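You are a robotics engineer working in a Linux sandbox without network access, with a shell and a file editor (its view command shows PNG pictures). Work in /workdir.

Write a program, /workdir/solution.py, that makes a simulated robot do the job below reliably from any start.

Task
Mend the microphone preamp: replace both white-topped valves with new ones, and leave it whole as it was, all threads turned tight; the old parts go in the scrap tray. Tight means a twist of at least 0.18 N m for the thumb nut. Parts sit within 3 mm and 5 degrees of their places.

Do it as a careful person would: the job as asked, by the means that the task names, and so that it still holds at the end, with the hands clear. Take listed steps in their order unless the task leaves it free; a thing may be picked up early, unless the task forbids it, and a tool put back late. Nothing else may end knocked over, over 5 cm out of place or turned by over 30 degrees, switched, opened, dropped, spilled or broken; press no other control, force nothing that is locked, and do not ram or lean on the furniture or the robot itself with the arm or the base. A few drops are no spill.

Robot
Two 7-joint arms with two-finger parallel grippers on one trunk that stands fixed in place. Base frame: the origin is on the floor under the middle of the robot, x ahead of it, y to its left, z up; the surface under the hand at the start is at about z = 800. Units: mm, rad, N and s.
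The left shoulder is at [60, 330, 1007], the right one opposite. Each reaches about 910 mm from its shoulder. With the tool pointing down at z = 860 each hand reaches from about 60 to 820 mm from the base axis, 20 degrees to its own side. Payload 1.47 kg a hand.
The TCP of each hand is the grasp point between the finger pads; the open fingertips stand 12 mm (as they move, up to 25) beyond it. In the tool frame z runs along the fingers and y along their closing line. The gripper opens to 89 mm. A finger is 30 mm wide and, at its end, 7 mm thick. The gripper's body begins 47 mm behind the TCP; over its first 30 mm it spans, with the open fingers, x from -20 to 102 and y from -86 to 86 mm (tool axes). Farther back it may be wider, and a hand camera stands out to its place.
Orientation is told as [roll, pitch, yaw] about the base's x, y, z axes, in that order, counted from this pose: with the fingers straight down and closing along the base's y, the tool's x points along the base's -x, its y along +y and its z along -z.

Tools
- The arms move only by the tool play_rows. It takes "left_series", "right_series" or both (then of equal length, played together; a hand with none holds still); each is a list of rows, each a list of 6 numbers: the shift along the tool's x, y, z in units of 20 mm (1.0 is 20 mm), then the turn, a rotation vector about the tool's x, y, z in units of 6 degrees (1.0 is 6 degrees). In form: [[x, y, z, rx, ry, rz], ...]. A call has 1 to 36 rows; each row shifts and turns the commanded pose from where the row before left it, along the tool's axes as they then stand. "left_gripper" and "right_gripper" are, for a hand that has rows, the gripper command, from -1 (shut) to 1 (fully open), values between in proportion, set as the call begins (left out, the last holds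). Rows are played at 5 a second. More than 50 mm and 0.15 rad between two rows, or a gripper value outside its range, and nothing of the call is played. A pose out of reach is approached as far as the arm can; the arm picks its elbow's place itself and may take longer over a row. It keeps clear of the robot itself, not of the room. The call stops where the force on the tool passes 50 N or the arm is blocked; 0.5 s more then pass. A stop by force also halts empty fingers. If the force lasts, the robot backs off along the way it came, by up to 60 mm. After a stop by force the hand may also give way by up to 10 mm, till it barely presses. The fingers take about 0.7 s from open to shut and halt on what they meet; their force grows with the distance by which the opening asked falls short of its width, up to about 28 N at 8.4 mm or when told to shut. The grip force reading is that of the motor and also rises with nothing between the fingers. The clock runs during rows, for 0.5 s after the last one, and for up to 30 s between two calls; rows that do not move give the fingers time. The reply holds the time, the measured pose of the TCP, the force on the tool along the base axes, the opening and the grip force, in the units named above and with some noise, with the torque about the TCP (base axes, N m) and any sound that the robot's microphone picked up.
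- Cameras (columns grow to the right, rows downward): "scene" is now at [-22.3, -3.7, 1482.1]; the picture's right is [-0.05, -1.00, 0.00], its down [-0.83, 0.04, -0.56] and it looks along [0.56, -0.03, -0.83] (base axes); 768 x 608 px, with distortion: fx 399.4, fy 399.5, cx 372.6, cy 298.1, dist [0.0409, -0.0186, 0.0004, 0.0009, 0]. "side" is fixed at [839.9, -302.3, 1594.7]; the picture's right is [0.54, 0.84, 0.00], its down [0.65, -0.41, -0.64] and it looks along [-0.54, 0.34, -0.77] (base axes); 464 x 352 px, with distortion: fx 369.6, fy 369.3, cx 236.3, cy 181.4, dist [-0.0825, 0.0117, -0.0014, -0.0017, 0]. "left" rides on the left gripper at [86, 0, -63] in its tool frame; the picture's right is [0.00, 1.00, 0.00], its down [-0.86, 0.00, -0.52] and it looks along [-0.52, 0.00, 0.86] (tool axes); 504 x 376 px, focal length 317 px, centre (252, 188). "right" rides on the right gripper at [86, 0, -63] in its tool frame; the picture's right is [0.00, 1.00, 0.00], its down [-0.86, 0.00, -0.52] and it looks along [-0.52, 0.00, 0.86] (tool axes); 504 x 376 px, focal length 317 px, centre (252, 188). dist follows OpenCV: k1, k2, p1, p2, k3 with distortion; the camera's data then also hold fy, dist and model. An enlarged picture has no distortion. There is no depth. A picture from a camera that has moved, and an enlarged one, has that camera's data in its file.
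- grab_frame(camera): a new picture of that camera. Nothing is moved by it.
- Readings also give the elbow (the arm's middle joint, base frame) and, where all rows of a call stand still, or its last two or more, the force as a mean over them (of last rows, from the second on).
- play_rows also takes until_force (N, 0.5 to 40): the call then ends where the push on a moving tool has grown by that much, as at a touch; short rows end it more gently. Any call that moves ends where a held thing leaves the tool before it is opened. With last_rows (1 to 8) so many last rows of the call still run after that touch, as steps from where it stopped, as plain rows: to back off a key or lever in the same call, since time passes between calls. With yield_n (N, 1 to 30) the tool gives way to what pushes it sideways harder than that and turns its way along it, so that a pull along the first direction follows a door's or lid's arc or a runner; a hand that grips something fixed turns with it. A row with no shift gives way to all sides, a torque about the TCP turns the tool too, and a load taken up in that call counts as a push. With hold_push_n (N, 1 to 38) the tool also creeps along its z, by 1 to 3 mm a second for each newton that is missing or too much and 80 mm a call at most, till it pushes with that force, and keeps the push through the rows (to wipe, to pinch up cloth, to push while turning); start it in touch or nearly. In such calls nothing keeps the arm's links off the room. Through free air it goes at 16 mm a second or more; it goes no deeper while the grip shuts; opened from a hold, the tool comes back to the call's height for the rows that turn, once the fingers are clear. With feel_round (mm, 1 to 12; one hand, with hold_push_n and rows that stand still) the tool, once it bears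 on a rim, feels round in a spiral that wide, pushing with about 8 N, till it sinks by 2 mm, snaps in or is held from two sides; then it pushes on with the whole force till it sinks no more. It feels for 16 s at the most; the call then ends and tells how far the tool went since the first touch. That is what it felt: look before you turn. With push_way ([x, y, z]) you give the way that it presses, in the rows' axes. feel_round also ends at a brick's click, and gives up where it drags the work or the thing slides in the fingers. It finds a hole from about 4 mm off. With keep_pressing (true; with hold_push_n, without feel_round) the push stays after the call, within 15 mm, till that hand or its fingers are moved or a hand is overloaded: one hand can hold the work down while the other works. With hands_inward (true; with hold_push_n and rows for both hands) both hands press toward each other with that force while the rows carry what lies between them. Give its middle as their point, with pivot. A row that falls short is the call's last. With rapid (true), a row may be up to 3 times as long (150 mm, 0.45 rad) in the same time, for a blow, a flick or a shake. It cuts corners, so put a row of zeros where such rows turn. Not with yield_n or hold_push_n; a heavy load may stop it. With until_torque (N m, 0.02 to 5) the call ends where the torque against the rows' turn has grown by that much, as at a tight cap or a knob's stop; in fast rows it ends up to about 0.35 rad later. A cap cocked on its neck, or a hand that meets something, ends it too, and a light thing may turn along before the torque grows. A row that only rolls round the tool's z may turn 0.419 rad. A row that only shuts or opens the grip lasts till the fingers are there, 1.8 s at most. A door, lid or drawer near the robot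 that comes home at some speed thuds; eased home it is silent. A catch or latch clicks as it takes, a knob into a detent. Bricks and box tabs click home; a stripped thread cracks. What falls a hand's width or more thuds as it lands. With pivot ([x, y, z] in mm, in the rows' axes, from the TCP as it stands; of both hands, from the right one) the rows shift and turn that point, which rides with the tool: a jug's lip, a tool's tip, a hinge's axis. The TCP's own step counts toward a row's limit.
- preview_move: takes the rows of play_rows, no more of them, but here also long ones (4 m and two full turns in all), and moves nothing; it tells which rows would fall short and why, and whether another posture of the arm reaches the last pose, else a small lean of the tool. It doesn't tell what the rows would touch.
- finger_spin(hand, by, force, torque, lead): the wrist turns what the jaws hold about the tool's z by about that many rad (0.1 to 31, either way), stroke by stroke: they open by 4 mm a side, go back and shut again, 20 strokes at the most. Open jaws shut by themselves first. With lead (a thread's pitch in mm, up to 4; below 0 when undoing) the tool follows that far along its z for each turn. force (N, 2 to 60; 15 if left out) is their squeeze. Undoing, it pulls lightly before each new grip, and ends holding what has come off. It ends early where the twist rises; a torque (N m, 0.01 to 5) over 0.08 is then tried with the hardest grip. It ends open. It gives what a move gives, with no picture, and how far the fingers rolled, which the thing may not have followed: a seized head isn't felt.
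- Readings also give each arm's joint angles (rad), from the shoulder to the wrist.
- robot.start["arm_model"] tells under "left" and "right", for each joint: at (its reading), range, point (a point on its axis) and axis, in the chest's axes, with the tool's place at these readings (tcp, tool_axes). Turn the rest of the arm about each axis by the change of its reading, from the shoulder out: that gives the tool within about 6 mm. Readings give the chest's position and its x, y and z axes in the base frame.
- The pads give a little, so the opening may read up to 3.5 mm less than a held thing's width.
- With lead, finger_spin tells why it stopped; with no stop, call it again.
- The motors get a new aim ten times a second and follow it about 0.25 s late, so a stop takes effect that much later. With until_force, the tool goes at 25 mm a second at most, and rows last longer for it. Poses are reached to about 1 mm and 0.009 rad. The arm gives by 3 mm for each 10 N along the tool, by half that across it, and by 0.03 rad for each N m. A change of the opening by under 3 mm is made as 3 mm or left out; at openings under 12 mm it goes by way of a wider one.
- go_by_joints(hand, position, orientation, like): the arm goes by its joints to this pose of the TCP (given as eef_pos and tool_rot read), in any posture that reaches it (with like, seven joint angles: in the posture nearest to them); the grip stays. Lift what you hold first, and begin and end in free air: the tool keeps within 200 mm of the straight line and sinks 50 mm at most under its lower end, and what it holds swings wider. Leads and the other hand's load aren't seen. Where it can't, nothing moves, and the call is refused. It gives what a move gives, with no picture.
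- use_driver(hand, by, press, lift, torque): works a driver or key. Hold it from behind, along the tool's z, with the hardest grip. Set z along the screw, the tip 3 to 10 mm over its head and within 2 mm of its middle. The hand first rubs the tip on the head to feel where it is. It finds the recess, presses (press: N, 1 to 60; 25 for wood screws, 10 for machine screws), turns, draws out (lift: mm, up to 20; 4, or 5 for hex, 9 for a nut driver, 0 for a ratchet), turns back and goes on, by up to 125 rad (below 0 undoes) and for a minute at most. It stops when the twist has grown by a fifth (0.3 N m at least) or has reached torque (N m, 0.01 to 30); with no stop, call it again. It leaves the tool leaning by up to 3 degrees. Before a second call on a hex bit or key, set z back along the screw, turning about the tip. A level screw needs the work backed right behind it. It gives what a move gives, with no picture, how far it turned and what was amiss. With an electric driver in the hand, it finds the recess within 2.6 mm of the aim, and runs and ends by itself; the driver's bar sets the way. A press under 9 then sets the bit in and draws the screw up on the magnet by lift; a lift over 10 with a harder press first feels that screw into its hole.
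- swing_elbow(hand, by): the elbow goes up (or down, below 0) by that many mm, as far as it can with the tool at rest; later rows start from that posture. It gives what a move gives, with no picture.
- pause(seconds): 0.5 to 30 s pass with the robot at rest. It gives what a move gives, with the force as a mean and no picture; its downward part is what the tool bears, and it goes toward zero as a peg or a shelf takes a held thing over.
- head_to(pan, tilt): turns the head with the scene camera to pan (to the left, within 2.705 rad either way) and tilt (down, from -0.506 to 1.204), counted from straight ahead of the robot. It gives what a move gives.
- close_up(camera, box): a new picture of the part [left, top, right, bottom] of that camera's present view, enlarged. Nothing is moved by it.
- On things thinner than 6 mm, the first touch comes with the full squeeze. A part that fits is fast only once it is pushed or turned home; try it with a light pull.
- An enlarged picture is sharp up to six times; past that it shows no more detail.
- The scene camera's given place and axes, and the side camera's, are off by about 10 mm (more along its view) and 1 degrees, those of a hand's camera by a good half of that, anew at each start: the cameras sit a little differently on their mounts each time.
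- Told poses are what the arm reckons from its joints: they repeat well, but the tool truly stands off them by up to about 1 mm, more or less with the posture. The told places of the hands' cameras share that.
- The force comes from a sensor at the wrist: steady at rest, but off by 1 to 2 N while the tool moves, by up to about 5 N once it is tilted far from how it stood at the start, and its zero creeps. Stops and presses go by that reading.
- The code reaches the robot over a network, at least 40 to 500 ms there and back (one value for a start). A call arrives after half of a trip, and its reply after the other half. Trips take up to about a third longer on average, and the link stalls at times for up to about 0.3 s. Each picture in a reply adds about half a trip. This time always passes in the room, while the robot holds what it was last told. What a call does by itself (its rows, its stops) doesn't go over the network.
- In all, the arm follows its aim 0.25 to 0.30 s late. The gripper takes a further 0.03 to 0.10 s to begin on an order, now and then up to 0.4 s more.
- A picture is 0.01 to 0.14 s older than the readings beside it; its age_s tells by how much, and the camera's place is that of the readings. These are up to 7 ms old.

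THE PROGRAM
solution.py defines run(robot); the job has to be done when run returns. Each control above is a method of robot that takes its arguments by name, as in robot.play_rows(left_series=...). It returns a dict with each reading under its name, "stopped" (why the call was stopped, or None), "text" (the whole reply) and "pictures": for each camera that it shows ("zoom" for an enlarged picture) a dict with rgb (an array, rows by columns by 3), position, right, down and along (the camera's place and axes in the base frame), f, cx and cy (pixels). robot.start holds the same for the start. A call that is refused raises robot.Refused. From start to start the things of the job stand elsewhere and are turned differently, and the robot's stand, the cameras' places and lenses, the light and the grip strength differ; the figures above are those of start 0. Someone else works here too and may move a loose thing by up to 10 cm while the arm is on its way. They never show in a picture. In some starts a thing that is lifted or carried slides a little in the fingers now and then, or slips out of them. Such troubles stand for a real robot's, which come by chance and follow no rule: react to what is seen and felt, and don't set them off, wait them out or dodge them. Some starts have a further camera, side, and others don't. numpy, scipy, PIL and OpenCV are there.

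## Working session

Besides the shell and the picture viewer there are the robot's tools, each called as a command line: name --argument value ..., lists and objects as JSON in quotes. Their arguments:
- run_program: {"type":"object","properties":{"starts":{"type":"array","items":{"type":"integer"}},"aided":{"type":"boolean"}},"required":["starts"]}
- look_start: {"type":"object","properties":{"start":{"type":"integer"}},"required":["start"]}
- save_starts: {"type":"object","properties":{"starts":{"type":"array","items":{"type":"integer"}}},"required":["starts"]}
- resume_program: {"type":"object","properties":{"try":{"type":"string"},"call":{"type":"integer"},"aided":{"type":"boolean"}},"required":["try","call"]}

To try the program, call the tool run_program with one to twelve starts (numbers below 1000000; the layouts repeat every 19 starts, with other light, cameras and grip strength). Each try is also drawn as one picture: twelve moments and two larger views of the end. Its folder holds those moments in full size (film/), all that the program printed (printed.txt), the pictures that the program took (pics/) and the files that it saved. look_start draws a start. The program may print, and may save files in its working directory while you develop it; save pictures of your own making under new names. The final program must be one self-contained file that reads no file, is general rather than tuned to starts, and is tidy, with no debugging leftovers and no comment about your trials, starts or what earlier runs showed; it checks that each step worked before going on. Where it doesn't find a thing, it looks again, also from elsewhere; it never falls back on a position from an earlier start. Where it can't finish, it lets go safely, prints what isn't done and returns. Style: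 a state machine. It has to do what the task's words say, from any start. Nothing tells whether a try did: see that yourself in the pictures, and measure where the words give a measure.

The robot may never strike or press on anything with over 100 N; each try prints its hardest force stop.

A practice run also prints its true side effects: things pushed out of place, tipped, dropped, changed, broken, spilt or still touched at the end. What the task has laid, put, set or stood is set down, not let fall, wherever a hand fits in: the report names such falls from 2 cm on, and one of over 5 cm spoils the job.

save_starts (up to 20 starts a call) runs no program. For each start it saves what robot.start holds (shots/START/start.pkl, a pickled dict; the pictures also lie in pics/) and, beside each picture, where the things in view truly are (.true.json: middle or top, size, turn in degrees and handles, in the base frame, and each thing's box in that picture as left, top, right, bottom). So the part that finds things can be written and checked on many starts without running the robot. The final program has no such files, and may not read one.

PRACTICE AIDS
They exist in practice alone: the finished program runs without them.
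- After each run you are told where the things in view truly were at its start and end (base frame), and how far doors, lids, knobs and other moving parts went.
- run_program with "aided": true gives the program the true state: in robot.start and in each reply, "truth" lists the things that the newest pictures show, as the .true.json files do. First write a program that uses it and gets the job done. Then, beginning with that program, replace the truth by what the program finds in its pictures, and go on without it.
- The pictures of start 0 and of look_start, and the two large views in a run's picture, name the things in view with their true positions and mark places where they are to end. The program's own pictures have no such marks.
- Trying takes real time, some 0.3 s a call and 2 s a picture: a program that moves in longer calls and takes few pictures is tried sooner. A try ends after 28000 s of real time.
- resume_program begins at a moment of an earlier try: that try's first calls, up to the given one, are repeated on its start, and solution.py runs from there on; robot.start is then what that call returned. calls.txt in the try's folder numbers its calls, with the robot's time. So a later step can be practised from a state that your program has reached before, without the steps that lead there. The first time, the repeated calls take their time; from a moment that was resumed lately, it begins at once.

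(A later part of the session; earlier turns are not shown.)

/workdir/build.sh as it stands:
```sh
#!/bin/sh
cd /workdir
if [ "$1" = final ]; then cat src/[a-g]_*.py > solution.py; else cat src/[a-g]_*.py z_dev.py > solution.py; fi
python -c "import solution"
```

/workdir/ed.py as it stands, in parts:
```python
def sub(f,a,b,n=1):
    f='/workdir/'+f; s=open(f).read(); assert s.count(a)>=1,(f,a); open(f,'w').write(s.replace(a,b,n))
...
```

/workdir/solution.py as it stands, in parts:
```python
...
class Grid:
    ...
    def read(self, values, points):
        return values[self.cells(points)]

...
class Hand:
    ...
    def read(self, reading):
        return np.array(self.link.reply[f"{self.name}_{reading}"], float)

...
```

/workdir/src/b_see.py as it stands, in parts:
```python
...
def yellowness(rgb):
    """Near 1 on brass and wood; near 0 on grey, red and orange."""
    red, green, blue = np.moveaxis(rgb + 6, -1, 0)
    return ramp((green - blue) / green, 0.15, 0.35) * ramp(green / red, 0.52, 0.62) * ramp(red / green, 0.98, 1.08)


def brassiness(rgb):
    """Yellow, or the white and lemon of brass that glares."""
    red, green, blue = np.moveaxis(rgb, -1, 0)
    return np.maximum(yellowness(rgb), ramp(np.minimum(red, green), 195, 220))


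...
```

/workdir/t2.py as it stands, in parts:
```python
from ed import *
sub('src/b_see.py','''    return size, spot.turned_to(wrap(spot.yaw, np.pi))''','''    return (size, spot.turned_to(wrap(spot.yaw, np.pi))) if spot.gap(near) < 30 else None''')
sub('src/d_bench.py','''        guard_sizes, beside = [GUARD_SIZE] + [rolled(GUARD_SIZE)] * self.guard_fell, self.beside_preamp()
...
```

```bash
cd /workdir && cat src/e_work.py
```

```text
# ---------------------------------------------------------------- taking and putting

@dataclass(eq=False)
class Grip:
    """How a hand takes a thing: the tool's pose in the thing's own axes, and the fingers on the way in."""
    hand: "Worker"
    place: np.ndarray
    axes: np.ndarray
    width: float
    opening: float
    margin: float = 6.0
    aside: float = 0.0
    frees_top: bool = False

    def pose(self, thing):
        return thing.spot.carry(self.place + UP * thing.foot), turn(UP * thing.spot.yaw) @ self.axes

    @property
    def lean(self):
        return float(np.arccos(min(-self.axes[2, 2], 1.0)))

    def way_in(self, thing):
        place, axes = self.pose(thing)
        return place + axes[:, 1] * self.aside, axes

    def lifts(self, thing, by=35.0):
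        return all(self.hand.reaches(*self.pose(thing.raised(height)), 628) for height in (0, by))

    def fits(self, thing, but=None):
        return self.hand.fits(*self.way_in(thing), self.opening, self.margin, but or thing)

    def in_tool(self, points):
        return (points - self.place) @ self.axes


class Worker(Hand):
    """A hand that minds the things on the bench, and what it holds.

    Its aim is the pose at which it is about to take or put something; aims that failed are shunned."""

    def __init__(self, link, name, bench):
        super().__init__(link, name)
        self.bench = bench
        self.load = self.grip = self.aim = None
        self.shunned = []
        self.parked = self.sits_true = False

    def play(self, rows, opening=None, **options):
        self.parked = False
        reply = super().play(rows, opening, **options)
        if self.load is not None and self.opening < self.grip.width - 8:
            lost, self.load = self.load, None
            self.sync()
            raise Slipped(lost.name, "slipped from the fingers")
        return reply

    def blinds(self):
        return super().blinds() + ([] if self.load is None else [self.grip.in_tool(corners(self.load.size))])

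    def body(self, opening):
        points = hand_points(opening)
        return points if self.load is None else np.vstack([points, self.grip.in_tool(lattice(self.load.size))])

    def fits(self, place, axes, opening, margin, but=None):
        return (self.reaches(place, axes)
                and self.bench.clearance(hand_points(opening) @ axes.T + place, but) >= margin
                and not any(np.linalg.norm(place - other) < 6 and angle_between(axes, other_axes) < 6 * DEG
                            for other, other_axes in self.shunned))

    def is_clear(self, body, place, axes, margin=10.0):
        points = body @ axes.T + place
        return points[:, 2].min() > TABLE + margin and self.bench.clearance(points) > margin

    def route(self, place, axes, opening):
        """Poses that lead to the given one, over the things on the way and no higher.

        A load is not raised before it has to be."""
        body = np.vstack([self.body(self.opening), hand_points(opening)])
        start = self.place, self.axes
        if self.load is not None and self.place[2] < place[2] - 20:
            for pose in self.path([(at(place, self.place[2]), axes)], 12, 0.07)[0]:
                if not (self.reaches(*pose) and self.is_clear(body, *pose)):
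                    break
                start = pose
        lead = [start] * (start[0] is not self.place)
        for height in np.arange(min(self.place[2], place[2], 1130), 1140, 10):
            poses = [self.eased(at(end, height), end_axes) if height > end[2] else (end, end_axes)
                     for end, end_axes in (start, (place, axes))]
            if all(self.is_clear(body, *pose) for pose in self.path(poses, 12, 0.07)[1]):
                return [*lead, *poses, (place, axes)]
        raise Trouble(f"the {self.name} hand has no free way")

    def travel(self, place, axes, opening=FULL_OPENING, slack=1.0):
        """Go round or over the things on the way; the opening holds for an empty hand."""
        self.mind_elbow()
        if self.load is None:
            self.follow(self.route(place, axes, opening), opening, 45.0, slack)
        else:
            self.follow(self.route(place, axes, self.opening), None, 30.0, slack)
        self.mind_elbow()

    def travel_over(self, place, axes, by=24.0):
        self.travel(*self.eased(place + UP * by, axes))

    def park(self):
        """Wait at the hand's own side, with the elbow turned in."""
        if self.parked:
            return
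        left = self.name == "left"
        place = np.array([290.0, 400.0, 1100.0] if left else [240.0, max(self.bench.stud.y - 260, -330), 1100.0])
        outward = self.outward(place)
        self.travel(place, downward(outward), slack=10)
        posture = [-outward, -0.9, 0, 2.3, 0, 1.7, 0] if left else [outward - 0.9, -0.9, 0.5, 2.3, 0.4, 1.7, -0.6]
        stopped = None
        with suppress(Trouble):
            stopped = self.link.call("go_by_joints", hand=self.name, position=list(self.read("eef_pos")),
                                     orientation=list(self.read("tool_rot")), like=posture)["stopped"]
        self.sync()
        self.parked = not stopped

    def withdraw(self):
        """Get clear of the work after a trouble."""
        self.sync()
        if self.aim is not None:
            self.shunned.append(self.aim)
        self.aim, self.sits_true = None, False
        if self.load is None and not self.parked and self.place[2] < 1050:
            self.let_go(max(self.opening + 6, 34.0), 50.0)
        elif self.load is not None and not self.is_clear(self.body(self.opening), self.place, self.axes):
            self.lift(30.0)

    def hover(self, target, axes, nearest=75):
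        """Wait over a target, where the hand would go on to it."""
        for distance in range(nearest, 260, 15):
            pose = self.eased(target - axes[:, 2] * distance, axes)
            if self.is_clear(self.body(70.0), *pose):
                break
        self.travel(*pose, 70.0, slack=4)

    def look_down(self, target, distance, reach=None, side=None):
        """Look at a target from as nearly straight above as the arm can."""
        outward = self.outward(target)
        side = outward if side is None else side
        axes = downward(side, LEVEL_LEAN, side)
        place = sight_pose(target, distance, axes)
        for _ in range(40):
            if self.stance(place, axes)[0] > 630:
                place = place - 10 * heading(outward)
        self.travel(place, axes, slack=4)
        return self.view() if reach is None else self.view(target, reach)

    def calibrate(self):
        """Look at the nut from several sides, to learn how the camera sits. Gives the nut's spot as this arm has it."""
        stud, sightings = self.bench.stud, []
        outward = self.outward(stud.xy)
        level = LEVEL_LEAN if self.name == "left" else 0.0
        self.mount, self.bias = np.zeros(6), np.zeros(3)
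        self.sync()
        for twist, lean, farthest, aside in ((0, level, 250, 0), (-100, 0, 270, 110), (-100, 0, 158, 0), (0, 0, 158, 0),
                                             (100, 0, 158, 0), (100, 0, 270, -110), (0, level, 190, 0)):
            axes, top = downward(outward + twist * DEG, lean, outward), stud.point(z=NUT_TOP)
            places = [sight_pose(top, distance, axes) + axes[:, 1] * aside for distance in range(farthest, 140, -20)]
            place = next((place for place in places if self.reaches(place, axes)), places[-1])
            self.follow([self.eased(place, axes)], FULL_OPENING, slack=4)
            view = self.view(top, 35 if sightings else 70)
            nut = find_nut(view, stud.xy, 35 if sightings else 60, GUARD_TOP)
            if nut is not None:
                sightings.append((view.picture, view.axes.T @ unit(nut.point(z=NUT_TOP) - view.origin),
                                  0.6 if lean else 0.4 if aside else 0.15))
                self.mount, stud, misses = fit_mount(sightings, nut)
        if len(sightings) < 5 or np.median(abs(misses)) > 2:
            raise Trouble(f"the {self.name} camera did not keep sight of the nut")
        self.bench.stud = stud
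        return stud

    def sight_guard(self, guard):
        """The spot of a guard that stands upright on the bench about there, by its hole and its edges; or None."""
        hole, roundness = find_circle(self.view(guard.top, 30), guard.top, GUARD_CIRCLES, 15)
        spot, strength = find_guard_turn(self.view(guard.top, 105), hole.turned_to(guard.spot.yaw), guard.top[2],
                                         10 * DEG)
        return spot if roundness > 0.5 and strength > GUARD_SHOWS else None

    def reach_round(self, thing, grip):
        """Bring the open fingers round a thing."""
        place, axes = self.aim = grip.way_in(thing)
        start = place - axes[:, 2] * (thing.top[2] + 10 + fingertip(grip.opening) - place[2]) / -axes[2, 2]
        self.travel(*self.eased(start, axes), grip.opening)
        self.settle(start, axes)
        if self.feel(place, 4.0):
            self.go(start)
            raise Missing(thing.name, "or something beside it stood in the fingers' way")
        self.aim = None

    def close_on(self, thing, grip):
        self.play([STILL] * 4, 0.0)
        if abs(self.opening - grip.width + 1) > 3:
            self.play([STILL] * 3, grip.opening)
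            raise Missing(thing.name, "was not between the fingers")
        self.load, self.grip, self.sits_true = thing, grip, True
        self.bench.things = [other for other in self.bench.things if other is not thing]

    def take(self, thing, grip):
        self.reach_round(thing, grip)
        self.close_on(thing, grip)

    def lift(self, by, step=8.0):
        self.go(*self.eased(self.place + UP * by, self.axes), step=step)

    def lift_off(self, by, force):
        """Lift the load, unless it is held fast."""
        if self.feel(self.place + UP * by, force):
            stuck = self.load
            self.bench.things.append(stuck)
            self.let_go(self.grip.opening)
            raise Trouble(f"the {stuck.name} is stuck")

    def spin(self, by, until, **options):
        """Turn the nut till the robot gives that reason for a stop. Tells whether it did, and how far it turned."""
        turned = 0.0
        for _ in range(6):
            reply = self.link.call("finger_spin", hand=self.name, by=by, lead=float(np.sign(by) * NUT_PITCH), force=20,
                                   **options)
            self.sync()
            turned += abs(reply["fingers rolled"])
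            if until in (reply["stopped"] or ""):
                return True, turned
            if self.opening < NUT_SIZE[1] - 6:
                break
        return False, turned

    def let_go(self, opening, back=40.0):
        self.load = None
        self.play([STILL] * 3, opening)
        self.follow([self.eased(self.place - self.axes[:, 2] * back, self.axes)], step=15.0, slack=3)

    def set_down(self, place, axes):
        """Lower the load till it bears on what is under it, at about that pose."""
        self.aim = place, axes
        self.travel_over(place, axes)
        self.go(place + UP * 24, axes)
        if not self.feel(place - UP * 18, slowly=24.0) or self.place[2] > place[2] + 14:
            self.go(place + UP * 24)
            raise Trouble(f"the {self.load.name} found no firm stand")
        self.aim = None

    def put(self, placed):
        self.set_down(*self.grip.pose(placed))
        self.bench.things.append(placed)
        self.let_go(self.grip.opening)

    def rub_in(self, place, axes, depth):
        """Set the load on at a place and rub it round. Tells whether it sank below that place by the depth."""
        self.go(at(self.place, place[2] + 2.5))
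        self.settle(place + UP * 2.5, axes)
        if not self.feel(place - UP * (depth + 2), slowly=9.0) or self.place[2] < place[2] - depth:
            return True
        points = [*circle(1.0, count=6)] * 2 + [np.zeros(3)]
        return self.press(self.rows([(self.place + point, self.axes) for point in points]), 4)[0] < place[2] - depth

    def seek(self, place, axes, depth):
        """Try place after place round the given one, most of them the way in which a load slides, till it sinks."""
        around = Spot(*place[:2], bearing(axes[:, 0]))
        offsets = ((0, 0), (2.2, 0), (-2.2, 0), (0, 2), (0, -2), (4.4, 0), (-4.4, 0))
        if not any(self.rub_in(around.point(*offset, place[2]), axes, depth) for offset in offsets):
            raise Trouble(f"the {self.load.name} did not find its seat")

    def mate(self, place, axes, depth):
        """From above, feel for the height at which the load bears beside its seat, then seek the seat.

        The place is where it should bear. Gives the height at which it did."""
        self.settle(place + UP * 11 + axes[:, 1] * 4.5, axes, step=10.0)
        if not self.feel(self.place - UP * 19, slowly=19.0):
            raise Trouble(f"the {self.load.name} did not meet its seat")
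        height = self.place[2]
        self.seek(at(place, height), axes, depth)
        return height


# ---------------------------------------------------------------- choosing grips and places

PIN_END_HOLD = 8.0
TOP_HOLD = 54.0
NUT_LEANS = np.array([0, 12, -12, 24, -24, 36]) * DEG
GUARD_LEANS = np.array([0, 12, 24, 36]) * DEG
ROLLING_HOLD = 28.0
TRAY_OPENING = 30.0
ALL_ROUND = np.arange(-180, 180, 30) * DEG


def nut_grip(hand, side, lean=0.0, opening=44.0, margin=4.0):
    """A grip on the standing nut; the more it leans, the nearer to the pads' lower corners."""
    axes = downward(side, lean, side)
    corner = np.array([-15.0 if lean >= 0 else 15.0, 0.0, fingertip(NUT_SIZE[1])])
    aside = min(15 * np.cos(lean), 4.5 / max(abs(np.tan(lean)), 0.1)) * np.sign(corner[0])
    return Grip(hand, heading(side) * aside + UP * 2.3 - axes @ corner, axes, NUT_SIZE[1], opening, margin)


def choose_nut_grip(hands, nut):
    """The most upright grip that there is room for, and of these the easiest for the wrist."""
    leans = NUT_LEANS if nut.foot == TABLE else [0.0]
    for fingers, lean, hand in itertools.product(((44.0, 4.0), (35.0, 2.0)), leans, hands):
        outward = hand.outward(nut.top) - nut.spot.yaw
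        for side in sorted(np.arange(-180, 180, 15) * DEG, key=lambda side: abs(wrap(side - outward))):
            grip = nut_grip(hand, side, lean, *fingers)
            if grip.lifts(nut, 12) and (nut.foot > TABLE or grip.fits(nut)):
                return grip
    raise Trouble("no hand gets at the nut")


def guard_grip(hand, size, side, lean, along=0.0, deep=9.0):
    """A grip from above on a guard that stands or lies in that size."""
    axes = downward(side, lean, side)
    return Grip(hand, np.array([along, 0, size[2] - deep]) - 8 * axes[:, 2], axes, size[1],
                min(size[1] + 15, FULL_OPENING), 4.0)


def guard_grips(hands):
    return [guard_grip(hand, GUARD_SIZE, side, lean) for side in (0, np.pi) for lean in GUARD_LEANS for hand in hands]


def rolling_grip(hands, guard):
    """A grip from which a hand can offer the guard's left face to the other hand; or None."""
    grips = [guard_grip(hand, guard.size, side, lean, along, 18.0) for lean in GUARD_LEANS[:-1]
             for hand, side, along in zip(hands, (np.pi, 0.0), (ROLLING_HOLD, -ROLLING_HOLD))]
    return next((grip for grip in grips if grip.lifts(guard) and grip.fits(guard)), None)


def top_grip(hand, side=0.0):
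    return Grip(hand, UP * TOP_HOLD, downward(side), STANDING_VALVE[1], 36.0)


def depth_above_table(axes, opening, width, aside):
    """How far beyond the TCP a lying valve's axis is when the fingertips just clear the bench."""
    lowest = min(axes[2] @ (x, aside + y * (opening / 2 + 7), fingertip(width)) for x in (-15, 15) for y in (-1, 1))
    return (2.2 - lowest - VALVE_RADIUS) / -axes[2, 2]


def best_first(costed_choices):
    return [choice for _, choice in sorted(costed_choices, key=lambda pair: pair[0])]


def side_grips(*fingers):
    """Grips on the sides of a lying valve, for fingers that come in as (opening, margin, aside, added cost)."""
    for hold, side, pitch, roll, (opening, margin, aside, cost) in itertools.product(
            (PIN_END_HOLD, 5, 11, 15, 22, 30, 38, 44), (0, np.pi), range(-40, 41, 10), range(-16, 17, 8), fingers):
        axes = turn([roll * DEG, 0, 0]) @ turn([0, -pitch * DEG, 0]) @ downward(side)
        depth = depth_above_table(axes, opening, opening, aside)
        if depth - 10.5 * abs(np.tan(pitch * DEG)) < 23.5:
            frees_top = hold < 12 and -10 <= pitch <= 20
            cost += abs(pitch) + 2 * abs(roll) + abs(hold - (PIN_END_HOLD if frees_top else 30)) + side
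            place = np.array([hold - VALVE_LENGTH / 2, 0, VALVE_RADIUS]) - axes[:, 2] * depth
            yield cost, Grip(None, place, axes, LYING_VALVE[1], opening, margin, aside, frees_top)


def end_grips():
    """Grips on the ends of a lying valve."""
    for side, roll, shift, (opening, margin, cost) in itertools.product(
            (-np.pi / 2, np.pi / 2), range(-40, 41, 10), (0, 4, -4, 7, -7), ((72, 4, 0), (68, 2, 50))):
        axes = turn([roll * DEG, 0, 0]) @ downward(side)
        depth = depth_above_table(axes, opening, VALVE_LENGTH, 0) - shift * axes[2, 0] / -axes[2, 2]
        if depth < 17:
            place = UP * VALVE_RADIUS - axes[:, 2] * depth + axes[:, 0] * shift
            yield cost + abs(roll) + 2 * abs(shift), Grip(None, place, axes, VALVE_LENGTH, opening, margin)


SIDE_GRIPS = best_first(side_grips((34, 5, 0, 0), (29, 3, 0, 12), (32, 2.5, 3.5, 20), (32, 2.5, -3.5, 20)))
HANDING_GRIPS = [grip for grip in SIDE_GRIPS if grip.frees_top]
TIGHT_GRIPS = best_first([*end_grips(), *side_grips((30, 1, 3.5, 40), (30, 1, -3.5, 40))])


def lying_grip(hands, valve, grips):
    """The first of the grips with which one of the hands gets at a lying valve, or None."""
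    return next((grip for grip in (replace(each, hand=hand) for each in grips for hand in hands)
                 if grip.fits(valve)), None)


def plan_slide(bench, hands, suits):
    """A grip on the empty holder, and a shift of it along the bench after which the bench suits; or None."""
    for holder in bench.all("holder"):
        grips = [Grip(hand, np.array([along, 0, 29.0]), downward(side), HOLDER_SIZE[1], 56.0, 3.0)
                 for along in (0, 15, -15, 30, -30) for hand in hands for side in (0, np.pi)]
        for shift in (*circle(24, count=8), *circle(36, count=12)):
            halfway, slid = (holder.shifted(shift * share) for share in (0.5, 1.0))
            if (bench.grid.read(bench.top, slid.points()).all()
                    and all(bench.clearance(each.points(), holder) > 2 for each in (halfway, slid))):
                grip = next((grip for grip in grips if grip.fits(holder) and grip.fits(slid, holder)), None)
                with bench.supposing(holder, slid):
                    if grip is not None and suits():
                        return grip, shift
    return None


def plan_stand(bench, thing, grips, keep_free, suits=lambda placed: True):
    """One of the grips, and the thing as that grip stands it on the bench, away from the points to keep free."""
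    grid, room = bench.grid, bench.room_for(thing.size, keep_free)
    yaws = np.arange(-90, 91, 15) * DEG if thing.name == "guard" else ALL_ROUND
    places = grid.points(TABLE)[::4, ::4, :2]
    by_yaw = np.array([cv2.dilate(room, np.uint8(grid.beyond(thing.size, yaw, 1) < 0))[::4, ::4]
                       + 10 * abs(wrap(yaw - thing.spot.yaw)) for yaw in yaws])
    by_grip = np.array([0.5 * np.maximum(np.linalg.norm(places - grip.hand.shoulder[:2], axis=-1) - 660, 0)
                        + 200 * grip.lean for grip in grips])
    costs = by_grip[:, None] + by_yaw + 0.3 * np.linalg.norm(places - bench.stud.xy, axis=-1)
    for index in np.argsort(costs, axis=None)[:np.isfinite(costs).sum()]:
        which, turned, row, column = np.unravel_index(index, costs.shape)
        grip, placed = grips[which], replace(thing, spot=Spot(*places[row, column], yaws[turned]), foot=TABLE)
        if grip.lifts(placed, 24) and grip.fits(placed, thing) and suits(placed):
            return grip, placed
    raise Trouble(f"there is no room for the {thing.name}")


def tray_places(bench):
    """How ill a place in the tray suits, and a valve as it would lie there, clear of the walls.

    Best is across an end of the tray, worst is on the scrap."""
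    tray = bench.one("tray")
    for slant, along in itertools.product(range(-180, 180, 15), range(-32, 33, 8)):
        spot = Spot(*tray.spot.point(along)[:2], tray.spot.yaw + slant * DEG)
        valve = Thing("stray valve", LYING_VALVE, spot, TRAY_FLOOR)
        if tray.distance(valve.corners(-3)).min() > 3:
            on_scrap = valve.level_distance(bench.scrap).min(initial=9) < 2
            yield abs(abs(slant) - 90) / 2 - 2 * abs(along) + 1000 * on_scrap, valve.raised(10 * on_scrap)


def plan_lay_down(hand):
    """A pose in which a valve held by its top leans into the tray, as flat as can be; or None."""
    choices = []
    for (cost, valve), lean in itertools.product(tray_places(hand.bench), np.array([60, 45, 38, 30]) * DEG):
        axes = downward(valve.spot.yaw, lean, valve.spot.yaw)
        rest = max(6 * np.sin(lean), VALVE_RADIUS * np.sin(lean) - 7 * np.cos(lean))
        place = valve.spot.point(VALVE_LENGTH / 2 - 4, 0, valve.foot + rest) - axes[:, 2] * TOP_HOLD
        choices += [(cost - lean / DEG + tightness, (place, axes, margin))
                    for margin, stretch, tightness in ((4, 330, 0), (2, 300, 200), (1, 270, 400))
                    if hand.stance(place, axes)[0] > stretch]
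    return next(((place, axes) for place, axes, margin in best_first(choices)
                 if hand.fits(place, axes, TRAY_OPENING, margin)), None)


def plan_flat_in_tray(grip):
    """A pose in which a grip on a lying valve lays it in the tray; or None."""
    places = best_first(tray_places(grip.hand.bench))
    return next((grip.pose(valve) for valve in places if grip.lifts(valve) and grip.fits(valve)), None)


def valve_offer(giver, taker):
    """The taker's grip on the giver's valve, and the two hands' poses as counted from the valve's middle."""
    way_in_tool = giver.grip.axes[0]
    lean = np.pi / 4 + np.arcsin(way_in_tool[2]) / 2
    way = unit([0, taker.shoulder[1], 0]) * np.sin(lean) + UP * np.cos(lean)
    axes = frame(way, UP) @ frame(way_in_tool, -UP).T
    return top_grip(taker), [(-axes @ giver.grip.in_tool(UP * VALVE_RADIUS), axes),
                             (way * (TOP_HOLD - VALVE_LENGTH / 2), frame(-way, -UP))]


def guard_offer(giver, taker):
    """The taker's grip on the left face of the giver's guard, and the poses as counted from the guard's middle."""
    given, size = giver.grip, giver.load.size
    taken = guard_grip(taker, rolled(size), bearing(given.axes[:, 0]), 0, -np.sign(given.place[0]) * ROLLING_HOLD, 18.0)
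    along = np.array([np.sign(taken.axes[0, 0]), 0.0, 0.0])
    poses = []
    for grip, height in ((given, size[2]), (taken, size[1])):
        axes = frame(unit([0, grip.hand.shoulder[1], 0]) + UP, along)
        poses.append((axes @ (grip.place - UP * height / 2), axes @ grip.axes))
    return taken, poses


def plan_meeting(giver, grip, poses):
    """The poses of the giver and of the hand that takes over with that grip, shifted to where there is room."""
    stud, taker = giver.bench.stud, grip.hand
    for z, y, x in itertools.product(range(900, 1100, 20), (60, 100, 20), (0, -50, 50, -100, 100)):
        middle = np.array([np.clip(stud.x, 420, 500) + x, stud.y + y, z])
        giver_pose, (place, axes) = shifted = [(middle + place, axes) for place, axes in poses]
        if (giver.reaches(*giver_pose) and giver.is_clear(giver.body(giver.grip.width + 18), *giver_pose, 18)
                and giver.stance(*giver_pose)[0] > 330 and taker.fits(place, axes, grip.opening + 8, 18)
                and taker.stance(place - axes[:, 2] * 100, axes)[0] > 330):
            return shifted
    raise Trouble(f"there is no room to hand the {giver.load.name} over")
```

```bash
cd /workdir && sed -n 1,300p src/f_job.py
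```

```text
# ---------------------------------------------------------------- the job

OLD_VALVES = 2
TIGHT = 0.27
NUT_SEAT = 3.5
MOST_STEPS, MOST_SETBACKS, MOST_SETBACKS_IN_A_STATE = 300, 30, 10


class Job:
    """The state machine. Each state is a method that does one step, checks it and names the next state."""

    def __init__(self, robot):
        self.link = Link(robot)
        self.bench = Bench()
        self.hands = self.left, self.right = [Worker(self.link, name, self.bench) for name in ("left", "right")]
        self.setbacks = Counter()
        self.trouble = None
        self.opened = self.room_made = self.guard_rolled = False
        self.threaded = True
        self.refitted = set()
        self.scrapped = self.strays = 0

    def run(self):
        state = self.locate
        for count in itertools.count():
            state = self.step(self.give_up if count == MOST_STEPS else state)
            if state is None:
                return

    def step(self, state):
        try:
            return state()
        except Exception as trouble:
            print(f"{state.__name__}: {trouble}")
            self.trouble = trouble
            self.setbacks[state.__name__] += 1
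        if state == self.give_up:
            return None
        if sum(self.setbacks.values()) > MOST_SETBACKS or self.setbacks[state.__name__] > MOST_SETBACKS_IN_A_STATE:
            return self.give_up
        return self.recover

    # ---- what there is to do

    def other(self, hand):
        return self.right if hand is self.left else self.left

    def use(self, hand):
        self.other(hand).park()
        return hand

    def holder(self):
        return next((hand for hand in self.hands if hand.load is not None), None)

    def held(self):
        return Counter(hand.load.name for hand in self.hands if hand.load is not None)

    def sockets(self, *contents):
        return [along for along, content in self.bench.sockets.items() if content in contents]

    def valves_done(self):
        return len(self.sockets("sound")) == len(SOCKETS)

    def pulled(self):
        return 0 if self.sockets("unseen") else OLD_VALVES - len(self.sockets("old"))

    def lacking(self):
        """The things that are needed, and whose places are not known."""
        valves = OLD_VALVES if self.sockets("unseen") else len(self.sockets("old", "empty"))
        wanted = Counter({"nut": 1, "guard": 1, "tray": 1, "stray valve": self.strays,
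                          "valve": valves - self.held()["upright valve"]})
        return wanted - Counter(thing.name for thing in self.bench.things) - self.held()

    def decide(self):
        bench = self.bench
        if not self.opened and not bench.all("nut"):
            return self.locate
        if self.lacking():
            return self.survey
        if self.holder() is not None:
            return self.state_for_load(self.holder())
        if bench.all("stray valve"):
            return self.fetch_valve
        if self.valves_done():
            if "guard" not in self.refitted:
                return self.fetch_guard
            return self.finish if "nut" in self.refitted else self.fetch_nut
        if bench.one("nut").foot > TABLE:
            return self.fetch_nut
        if bench.one("guard").foot > TABLE:
            return self.fetch_guard
        states = {"unseen": self.inspect, "old": self.pull, "loose": self.reseat, "empty": self.fetch_valve,
                  "new": self.inspect}
        return next(state for content, state in states.items() if self.sockets(content))

    def state_for_load(self, hand):
        """A load that may not sit true in the fingers is put down and taken afresh."""
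        name, true = hand.load.name, hand.sits_true
        if name == "nut":
            ready = true and "guard" in self.refitted and hand.grip.lean < 15 * DEG
            return self.screw_on if ready else self.stow_nut
        if name == "guard":
            return self.fit_guard if true and self.valves_done() and self.takes_home(hand.grip) else self.stow_guard
        if name == "valve":
            return self.hand_over if true and hand.grip.frees_top and hand in self.givers() else self.lay_aside
        if name == "upright valve":
            return self.insert if true else self.regrip
        return self.scrap if true or name == "old valve" else self.lay_aside

    def recover(self):
        if all(hand.aim is None for hand in self.hands):
            for hand in self.hands:
                hand.shunned.clear()
        for hand in self.hands:
            hand.withdraw()
        if not isinstance(self.trouble, Missing):
            return self.decide
        self.bench.guard_fell |= isinstance(self.trouble, Slipped) and self.trouble.name == "guard"
        self.bench.forget(self.trouble.name)
        return self.inspect if self.opened else self.decide

    def give_up(self):
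        for hand in self.hands:
            with suppress(Trouble):
                hand.withdraw()
        for hand in self.hands:
            if hand.load is not None:
                with suppress(Trouble):
                    self.use(hand).put(plan_stand(self.bench, hand.load, [hand.grip], NO_POINTS)[1])
        return self.finish

    def finish(self):
        for hand in sorted(self.hands, key=lambda hand: hand.parked):
            with suppress(Trouble):
                hand.park()
        tasks = {"the new valves are not both in their sockets": self.valves_done(),
                 "the old valves are not both in the scrap tray": self.scrapped >= OLD_VALVES,
                 "the guard is not back on": "guard" in self.refitted or not self.opened,
                 "the thumb nut is not back on and tight": "nut" in self.refitted or not self.opened}
        undone = [task for task, done in tasks.items() if not done]
        print("Not done: " + "; ".join(undone) + "." if undone else "The preamp is mended.")

    # ---- finding the work

    def locate(self):
        """Find the preamp by its brass nut; on a later try, with the hands aside and the head turned."""
        tries = sum(self.setbacks.values())
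        if tries:
            for hand in self.hands:
                hand.park()
            self.link.call("head_to", pan=0.2 * (tries % 3 - 1), tilt=0.9)
        for camera in ("scene", "side"):
            if camera in self.link.robot.start["pictures"]:
                nut = spot_nut(View(self.link.picture(camera)), Grid((STAND_FRONT, -450), (850, 450), 1.5), GUARD_TOP)
                if nut is not None:
                    self.bench.stud = nut
                    return self.calibrate
        raise Trouble("the preamp is not in sight")

    def calibrate(self):
        bench = self.bench
        by_right, by_left = (self.use(hand).calibrate() for hand in (self.right, self.left))
        self.right.bias = at(by_right.xy - by_left.xy, 0)
        self.right.sync()
        bench.stud, _ = find_guard_turn(self.left.view(by_left.point(z=GUARD_TOP), 105), by_left.turned_to(0))
        bench.things = [self.guard_at_home(), bench.on_preamp("nut", NUT_SIZE, foot=GUARD_TOP)]
        return self.decide

    def survey(self):
        """Look the bench over, line by line, till nothing is lacking."""
        hand, bench, views = self.use(self.left), self.bench, []
        for aside in (40, -70, 150):
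            views += [hand.look_down(np.array([x, bench.stud.y + aside, TABLE]), 350, side=-15 * DEG)
                      for x in range(300, 821, 130)]
            bench.forget("tray", "holder", "valve", "stray valve")
            self.confirm_valves(hand, bench.read(views, ["holder", *self.lacking()], self.strays > 0))
            bench.sort_out_clutter()
            if not self.lacking():
                return self.decide
        self.strays = len(bench.all("stray valve"))
        for name in self.lacking():
            raise Missing(name, "is not in sight")
        return self.decide

    def confirm_valves(self, hand, spots):
        """Look closely at the spots that may hold a valve, till enough are plain to see."""
        found = []
        for spot in spots[:8]:
            missing = self.lacking() - Counter(valve.name for valve, match in found if match > 0.55)
            if "valve" in missing or "stray valve" in missing:
                view = hand.look_down(spot.point(z=TABLE + VALVE_RADIUS), 300, 50)
                names = ("valve", "stray valve") if self.pulled() > self.scrapped else ("valve",)
                found.append(max((lying_valve(view, spot, name) for name in names), key=lambda pair: pair[1]))
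        for valve, match in sorted(found, key=lambda pair: -pair[1]):
            apart = all(valve.spot.gap(other.spot) > 15 for other in self.bench.things)
            if match > 0.4 and apart and valve.name in self.lacking():
                self.bench.things.append(valve)

    def inspect(self):
        """Look down on the preamp: for a lost guard or nut and, with the guard off, at what the sockets hold."""
        bench, lacking = self.bench, self.lacking()
        distance = 230 + 15 * (self.setbacks["inspect"] % 3)
        view = self.use(self.left).look_down(bench.stud.point(z=VALVE_TOP), distance, 105)
        if "guard" in lacking and find_guard_turn(view, bench.stud, span=10 * DEG)[1] > GUARD_SHOWS:
            bench.things.append(self.guard_at_home())
        spot = find_nut(view, bench.stud.xy, 90, GUARD_TOP) if "nut" in lacking else None
        if spot is not None and self.guard_at_home().level_distance(spot.point()) == 0:
            perched = spot.gap(bench.stud) < 8 and not self.threaded
            bench.things.append(Thing("nut", NUT_SIZE, spot, STUD_TOP if perched else GUARD_TOP))
        if any(guard.foot == TABLE for guard in bench.all("guard")):
            self.note_sockets({along: read_socket(view, self.seated(along).spot) for along in SOCKETS})
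        return self.check_tray if self.pulled() > self.scrapped and bench.all("tray") else self.decide

    def note_sockets(self, seen):
        sockets = self.bench.sockets
        if self.sockets("unseen"):
            if Counter(seen.values()) != {"old": OLD_VALVES, "sound": len(SOCKETS) - OLD_VALVES}:
                raise Trouble("the white-topped valves cannot be told from the others")
            sockets.update(seen)
        for along in self.sockets("old", "empty", "loose", "new"):
            if seen[along] == "empty":
                sockets[along] = "empty"
            elif sockets[along] == "new":
                sockets[along] = "sound"
            elif sockets[along] == "empty" and self.holder() is None:
                sockets[along] = "old" if self.pulled() > self.scrapped else "loose"

    def look_in_tray(self, hand):
        """Find the tray anew, past the hand's load, and note the scrap in it. Tells how many valves that is."""
        tray = self.bench.one("tray")
        view = hand.look_down(tray.top - 70 * heading(hand.outward(tray.top)), 300)
        box = find_box([(view, redness(view.rgb))], Grid.around(tray.top, 110, 2.0), [TRAY_SIZE])
        if box is None:
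            raise Missing("tray")
        _, tray.spot = box
        self.bench.scrap, count = read_tray(view, tray.spot)
        return count

    def check_tray(self):
        self.scrapped = min(self.look_in_tray(self.use(self.left)), self.pulled())
        self.strays = self.pulled() - self.scrapped - self.held()["old valve"]
        return self.decide

    def workroom(self):
        """Points that things put aside should keep away from: tray, holder, and valves with the hands at them."""
        points = [NO_POINTS] + [box.points() for box in self.bench.all("tray") + self.bench.all("holder")]
        for valve in self.bench.all("valve"):
            points.append(valve.points())
            grip = lying_grip(self.givers(), valve, HANDING_GRIPS) or lying_grip(self.hands, valve, SIDE_GRIPS[:200])
            if grip is not None:
                place, axes = grip.way_in(valve)
                points.append(hand_points(grip.opening) @ axes.T + place)
        return np.vstack(points)

    def pass_on(self, giver, thing, grip, poses):
        """The other hand takes the giver's load, which is that thing to it, with that grip."""
        taker = self.other(self.use(giver))
        giver_pose, (place, axes) = plan_meeting(giver, grip, poses)
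        giver.travel(*giver_pose)
        giver.settle(*giver_pose)
        taker.travel(place - axes[:, 2] * 100, axes, min(grip.opening + 8, FULL_OPENING))
        taker.settle(place - axes[:, 2] * 45, step=20.0)
        if taker.feel(place, 4.0):
            raise Trouble(f"the fingers met something on the way to the {giver.load.name}")
        taker.close_on(thing, grip)
        giver.let_go(giver.grip.width + 18, 70.0)

    # ---- the nut

    def fetch_nut(self):
        bench, nut = self.bench, self.bench.one("nut")
        grip = choose_nut_grip(self.hands, nut)
        hand = self.use(grip.hand)
        hand.hover(nut.top, grip.pose(nut)[1])
        spot = find_nut(hand.view(nut.top, 35), nut.spot.xy, 20, nut.foot)
        if spot is None:
            raise Missing("nut")
        nut.spot = spot.turned_to(nut.spot.yaw)
        if not self.opened:
            bench.stud = spot.turned_to(bench.stud.yaw)
        hand.reach_round(nut, grip)
        self.opened = True
        if self.threaded and nut.foot > TABLE:
            hand.spin(-31, "come off")
        hand.close_on(nut, grip)
        hand.lift_off(20.0, 8.0)
        self.threaded = False
        return self.decide

    def stow_nut(self):
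        hand, guard, keep_free = self.use(self.holder()), self.bench.one("guard"), self.workroom()
        if not self.valves_done():
            keep_free = np.vstack([keep_free, self.plan_guard_stand(guard, self.home_grips())[1].points()])
        hand.load.spot = hand.load.spot.turned_to(bearing(hand.axes[:, 0]))
        leans = NUT_LEANS[:2] if hand.grip.lean < 5 * DEG else [np.arcsin(hand.grip.axes[2, 0])]
        hand.grip, placed = plan_stand(self.bench, hand.load, [nut_grip(hand, 0, lean) for lean in leans], keep_free)
        hand.put(placed)
        return self.decide
```

```bash
cd /workdir && sed -n 301,600p src/f_job.py
```

```text
    def screw_on(self):
        hand, stud = self.use(self.holder()), self.bench.stud
        side = bearing(hand.grip.axes[:, 0])
        nut = Thing("nut", NUT_SIZE, stud.turned_to(hand.outward(stud.xy) - side), STUD_TOP)
        hand.travel_over(*hand.grip.pose(nut))
        height = hand.mate(*hand.grip.pose(nut), 2.0)
        if height - hand.press([STILL] * 10, 5, yield_n=1)[0] < NUT_SEAT:
            raise Trouble("the nut does not sit on the stud")
        hand.load, self.threaded = None, True
        self.bench.things.append(replace(nut, foot=GUARD_TOP))
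        hand.play([STILL] * 3, hand.grip.opening)
        hand.settle(*nut_grip(hand, side).pose(nut.raised(-4)))
        tight, turned = hand.spin(31, "torque asked for", torque=TIGHT)
        hand.let_go(hand.grip.opening)
        if not tight or turned < 25:
            raise Trouble("the nut did not run down its thread and turn tight")
        self.refitted.add("nut")
        return self.decide

    # ---- the guard

    def guard_at_home(self):
        return self.bench.on_preamp("guard", GUARD_SIZE)

    def takes_home(self, grip):
        return grip.lifts(self.guard_at_home(), 70)

    def home_grips(self):
        return [grip for grip in guard_grips(self.hands) if self.takes_home(grip)]

    def plan_guard_stand(self, guard, grips):
        home_grips = self.home_grips()

        def suits(placed):
            return (any(grip.lifts(placed) and grip.fits(placed, guard) for grip in home_grips)
                    and not (self.bench.guard_fell and rolling_grip(self.hands, placed) is None))

        return plan_stand(self.bench, guard, grips, self.workroom(), suits)

    def choose_guard_grip(self, guard):
        if guard.foot > TABLE:
            return self.plan_guard_stand(guard, self.home_grips())[0]
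        for grip in self.home_grips() + guard_grips(self.hands):
            if grip.lifts(guard) and grip.fits(guard):
                return grip
        raise Missing("guard", "is out of the hands' reach")

    def fetch_guard(self):
        guard = self.bench.one("guard")
        if self.bench.guard_fell and guard.foot == TABLE:
            return self.check_guard
        grip = self.choose_guard_grip(guard)
        hand = self.use(grip.hand)
        if guard.foot == TABLE:
            hand.hover(guard.top, grip.pose(guard)[1], 110)
            spot = hand.sight_guard(guard)
            if spot is None:
                raise Missing("guard")
            guard.spot = spot
        self.bench.guard_fell = False
        hand.take(guard, grip)
        hand.lift_off(30.0, 10.0)
        if guard.foot > TABLE:
            hand.lift(68.0, 20.0)
        return self.decide

    def check_guard(self):
        """See whether a guard that fell stands upright; seen at a slant, only then is its hole in the middle."""
        hand, guard = self.use(self.left), self.bench.one("guard")
        upright = replace(guard, size=GUARD_SIZE)
        hand.look_down(upright.top - 90 * heading(hand.outward(upright.top)), 230)
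        spot = hand.sight_guard(upright)
        if spot is None:
            return self.roll_guard
        guard.size, guard.spot = GUARD_SIZE, spot
        self.bench.guard_fell = self.guard_rolled = False
        return self.decide

    def roll_guard(self):
        """Give a fallen guard a quarter turn about its length from hand to hand, each time the same way round."""
        guard = self.bench.one("guard")
        if not self.guard_rolled and rolling_grip(self.hands, guard) is None:
            guard.spot.yaw += np.pi
        grip = rolling_grip(self.hands, guard)
        if grip is None:
            raise Missing("guard", "is out of the hands' reach")
        giver, taker = self.use(grip.hand), self.other(grip.hand)
        giver.take(guard, grip)
        giver.lift_off(30.0, 10.0)
        self.pass_on(giver, replace(guard, size=rolled(guard.size)), *guard_offer(giver, taker))
        self.guard_rolled, taker.sits_true = True, False
        return self.decide

    def stow_guard(self):
        hand = self.use(self.holder())
        hand.put(self.plan_guard_stand(hand.load, [hand.grip])[1])
        return self.decide

    def fit_guard(self):
        hand, bench, guard = self.use(self.holder()), self.bench, self.guard_at_home()
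        perched, axes = hand.grip.pose(guard.raised(GUARD_PERCH))
        hand.travel_over(perched, axes, 85.0)
        hand.go(perched + UP * 57, axes)
        if hand.feel(perched + UP * 20, 4.0):
            raise Trouble("the guard does not go over the valves")
        height = hand.mate(perched, axes, 2.0)
        if height - hand.press([STILL] * 10, 5, yield_n=1)[0] < 0.7 * GUARD_PERCH:
            raise Trouble("the guard does not go down over the stud")
        bench.things.append(guard)
        hand.let_go(hand.grip.opening, 45.0)
        view = self.use(self.left).look_down(guard.top, 220, 105)
        spot, strength = find_guard_turn(view, bench.stud, span=10 * DEG)
        if strength < GUARD_SHOWS or abs(spot.yaw - bench.stud.yaw) > 3 * DEG:
            raise Trouble("the guard does not sit straight")
        self.refitted.add("guard")
        return self.decide

    # ---- the valves

    def seated(self, along, name="upright valve"):
        return self.bench.on_preamp(name, STANDING_VALVE, along, foot=VALVE_FOOT)

    def hands_at(self, along):
        return [hand for hand in self.hands if top_grip(hand).lifts(self.seated(along), 22)]

    def givers(self):
        """The hands whose other hand reaches the next socket to fill."""
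        takers = self.hands_at((self.sockets("empty") or SOCKETS[-1:])[0])
        return [hand for hand in self.hands if self.other(hand) in takers]

    def pull(self):
        along = self.sockets("old")[0]
        hand = next((hand for hand in self.hands_at(along) if plan_lay_down(hand) is not None), None)
        if hand is None:
            raise Trouble("no hand gets from the old valve to the tray")
        self.use(hand).take(self.seated(along, "old valve"), top_grip(hand))
        hand.go(hand.place + UP * 22, step=1.5)
        self.bench.sockets[along] = "empty"
        return self.decide

    def scrap(self):
        hand = self.use(self.holder())
        self.look_in_tray(hand)
        pose = plan_lay_down(hand) if hand.load.name == "old valve" else plan_flat_in_tray(hand.grip)
        if pose is None:
            raise Trouble("the old valve cannot be laid in the tray")
        hand.set_down(*pose)
        hand.let_go(TRAY_OPENING if hand.load.name == "old valve" else hand.grip.opening, 50.0)
        return self.check_tray

    def plan_pick(self, valves, hands, tight=False):
        """A valve and a grip on it, or None. Best is a grip from which the valve can be handed over."""
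        givers = [hand for hand in self.givers() if hand in hands]
        choices = [(givers, HANDING_GRIPS), (givers, SIDE_GRIPS),
                   ([hand for hand in hands if hand not in givers], SIDE_GRIPS), (hands, TIGHT_GRIPS * tight)]
        for (able, grips), valve in itertools.product(choices, valves):
            grip = lying_grip(able, valve, grips)
            if grip is not None:
                return valve, grip
        return None

    def to_fetch(self):
        return self.bench.all("stray valve") or self.bench.all("valve")

    def fetch_valve(self):
        pick = self.plan_pick(self.to_fetch(), self.hands, tight=self.room_made)
        if pick is None and not self.room_made:
            return self.make_room
        if pick is None:
            raise Trouble("no hand gets at the valve")
        valve, grip = pick
        hand = self.use(grip.hand)
        view = hand.look_down(valve.spot.point(z=TABLE + VALVE_RADIUS), 280, 50)
        seen, match = lying_valve(view, valve.spot, valve.name)
        if match < 0.4:
            raise Missing(valve.name)
        valve.spot = seen.spot
        pick = self.plan_pick([valve], [hand], tight=self.room_made)
        if pick is not None:
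            hand.take(*pick)
            hand.lift(25.0)
        return self.decide

    def make_room(self):
        """Slide the empty holder a little, if that lets the fingers at a valve; then look at the bench anew."""
        bench, valves, self.room_made = self.bench, self.to_fetch(), True
        slide = plan_slide(bench, self.hands,
                           lambda: any(lying_grip(self.hands, valve, SIDE_GRIPS[:200]) for valve in valves))
        if slide is not None:
            grip, shift = slide
            hand = self.use(grip.hand)
            try:
                hand.reach_round(bench.one("holder"), grip)
                hand.play([STILL] * 4, 0.0)
                hand.feel(hand.place + shift + UP, 8.0)
                hand.let_go(grip.opening)
            finally:
                bench.forget(valves[0].name)
        return self.decide

    def lay_aside(self):
        """Lay the valve where a hand can take it by its pins' end."""
        hand, givers = self.use(self.holder()), self.givers()
        grips = HANDING_GRIPS if self.setbacks["lay_aside"] else HANDING_GRIPS[:60]
        hand.put(plan_stand(self.bench, hand.load, [hand.grip], self.workroom(),
                            lambda placed: lying_grip(givers, placed, grips))[1])
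        return self.decide

    def hand_over(self):
        giver = self.holder()
        self.pass_on(giver, self.seated(SOCKETS[0]), *valve_offer(giver, self.other(giver)))
        return self.decide

    def regrip(self):
        """Stand the valve on the bench, and grip it afresh with the hand turned crosswise."""
        hand = self.use(self.holder())
        valve, crosswise = hand.load, top_grip(hand, np.pi / 2)
        grip, placed = plan_stand(self.bench, valve, [hand.grip], self.workroom(),
                                  lambda placed: crosswise.lifts(placed) and crosswise.fits(placed))
        hand.set_down(*grip.pose(placed))
        hand.load = None
        hand.play([STILL] * 3, 44.0)
        hand.go(*crosswise.pose(placed))
        hand.close_on(valve, grip)
        hand.lift(25.0)
        return self.decide

    def insert(self):
        hand, along = self.use(self.holder()), self.sockets("empty")[0]
        home, axes = hand.grip.pose(self.seated(along))
        hand.travel_over(self.bench.stud.point(along, 50, home[2]), axes, 45.0)
        rim = at(home, SOCKET_TOP)
        ring, roundness = find_circle(hand.view(rim, 30), rim, SOCKET_CIRCLES, 6)
        place = at(ring.xy if roundness > 0.5 else home, SOCKET_TOP + TOP_HOLD)
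        hand.travel_over(place, axes)
        hand.mate(place, axes, 0.8)
        return self.push_home(hand, along)

    def reseat(self):
        """Take a valve that has dropped into a socket out again, to put it in properly."""
        along = self.sockets("loose")[0]
        hand = self.use(self.hands_at(along)[0])
        hand.take(self.seated(along), top_grip(hand))
        hand.go(hand.place + UP * 22, step=1.5)
        hand.sits_true, self.bench.sockets[along] = False, "empty"
        return self.decide

    def push_home(self, hand, along):
        for force in (18, 36):
            _, reply = hand.press([STILL] * 10, force, yield_n=1)
            if "snap" in reply["text"]:
                break
        else:
            if not hand.feel(hand.place + UP * 4, slowly=4.0):
                raise Trouble("the valve does not go home")
            hand.press([STILL] * 10, 36, yield_n=1)
        self.bench.sockets[along] = "new"
        hand.let_go(36.0, 45.0)
        return self.decide


def run(robot):
    Job(robot).run()
```

```bash
cd /workdir && cp -r src old/src_033 && ./build.sh final && python - <<'E'
import ast,re,collections
s=open('solution.py').read()
t=ast.parse(s)
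defs=set()
for n in ast.walk(t):
    if isinstance(n,(ast.FunctionDef,ast.ClassDef)): defs.add(n.name)
for n in t.body:
    if isinstance(n,ast.Assign):
        for x in ast.walk(n):
            if isinstance(x,ast.Name) and isinstance(x.ctx,ast.Store): defs.add(x.id)
    if isinstance(n,(ast.Import,ast.ImportFrom)):
        for a in n.names: defs.add(a.asname or a.name)
for n in ast.walk(t):
    if isinstance(n,ast.Attribute) and isinstance(n.ctx,ast.Store): defs.add(n.attr)
for d in sorted(defs):
    c=len(re.findall(r'\b'+re.escape(d)+r'\b',s))
    if c<2: print('unused',d)
# unused locals / args
for f in ast.walk(t):
    if isinstance(f,ast.FunctionDef):
        st={x.id for x in ast.walk(f) if isinstance(x,ast.Name) and isinstance(x.ctx,ast.Store)}|{a.arg for a in f.args.args}
        ld={x.id for x in ast.walk(f) if isinstance(x,ast.Name) and isinstance(x.ctx,ast.Load)}
        u=st-ld-{'_','self'}
        if u: print(f.name,u)
print(len(s.splitlines()), 'open(' in s, 'truth' in s, 'EXPERIMENT' in s)
E
```

```text
brassiness {'blue'}
2073 False False False
```

```bash
cd /workdir && python - <<'E'
from ed import sub
sub('src/b_see.py','''    red, green, blue = np.moveaxis(rgb, -1, 0)
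    return np.maximum(yellowness(rgb)''','''    red, green, _ = np.moveaxis(rgb, -1, 0)
    return np.maximum(yellowness(rgb)''',1)
E
./build.sh final && grep -n -A3 "def brassiness" solution.py; cat ed.py
```

```text
275:def brassiness(rgb):
276-    """Yellow, or the white and lemon of brass that glares."""
277-    red, green, _ = np.moveaxis(rgb, -1, 0)
278-    return np.maximum(yellowness(rgb), ramp(np.minimum(red, green), 195, 220))
def sub(f,a,b,n=1):
    f='/workdir/'+f; s=open(f).read(); assert s.count(a)>=1,(f,a); open(f,'w').write(s.replace(a,b,n))
def between(f,a,b,new):
    f='/workdir/'+f; s=open(f).read(); i=s.index(a); j=s.index(b,i); open(f,'w').write(s[:i]+new+s[j:])
```

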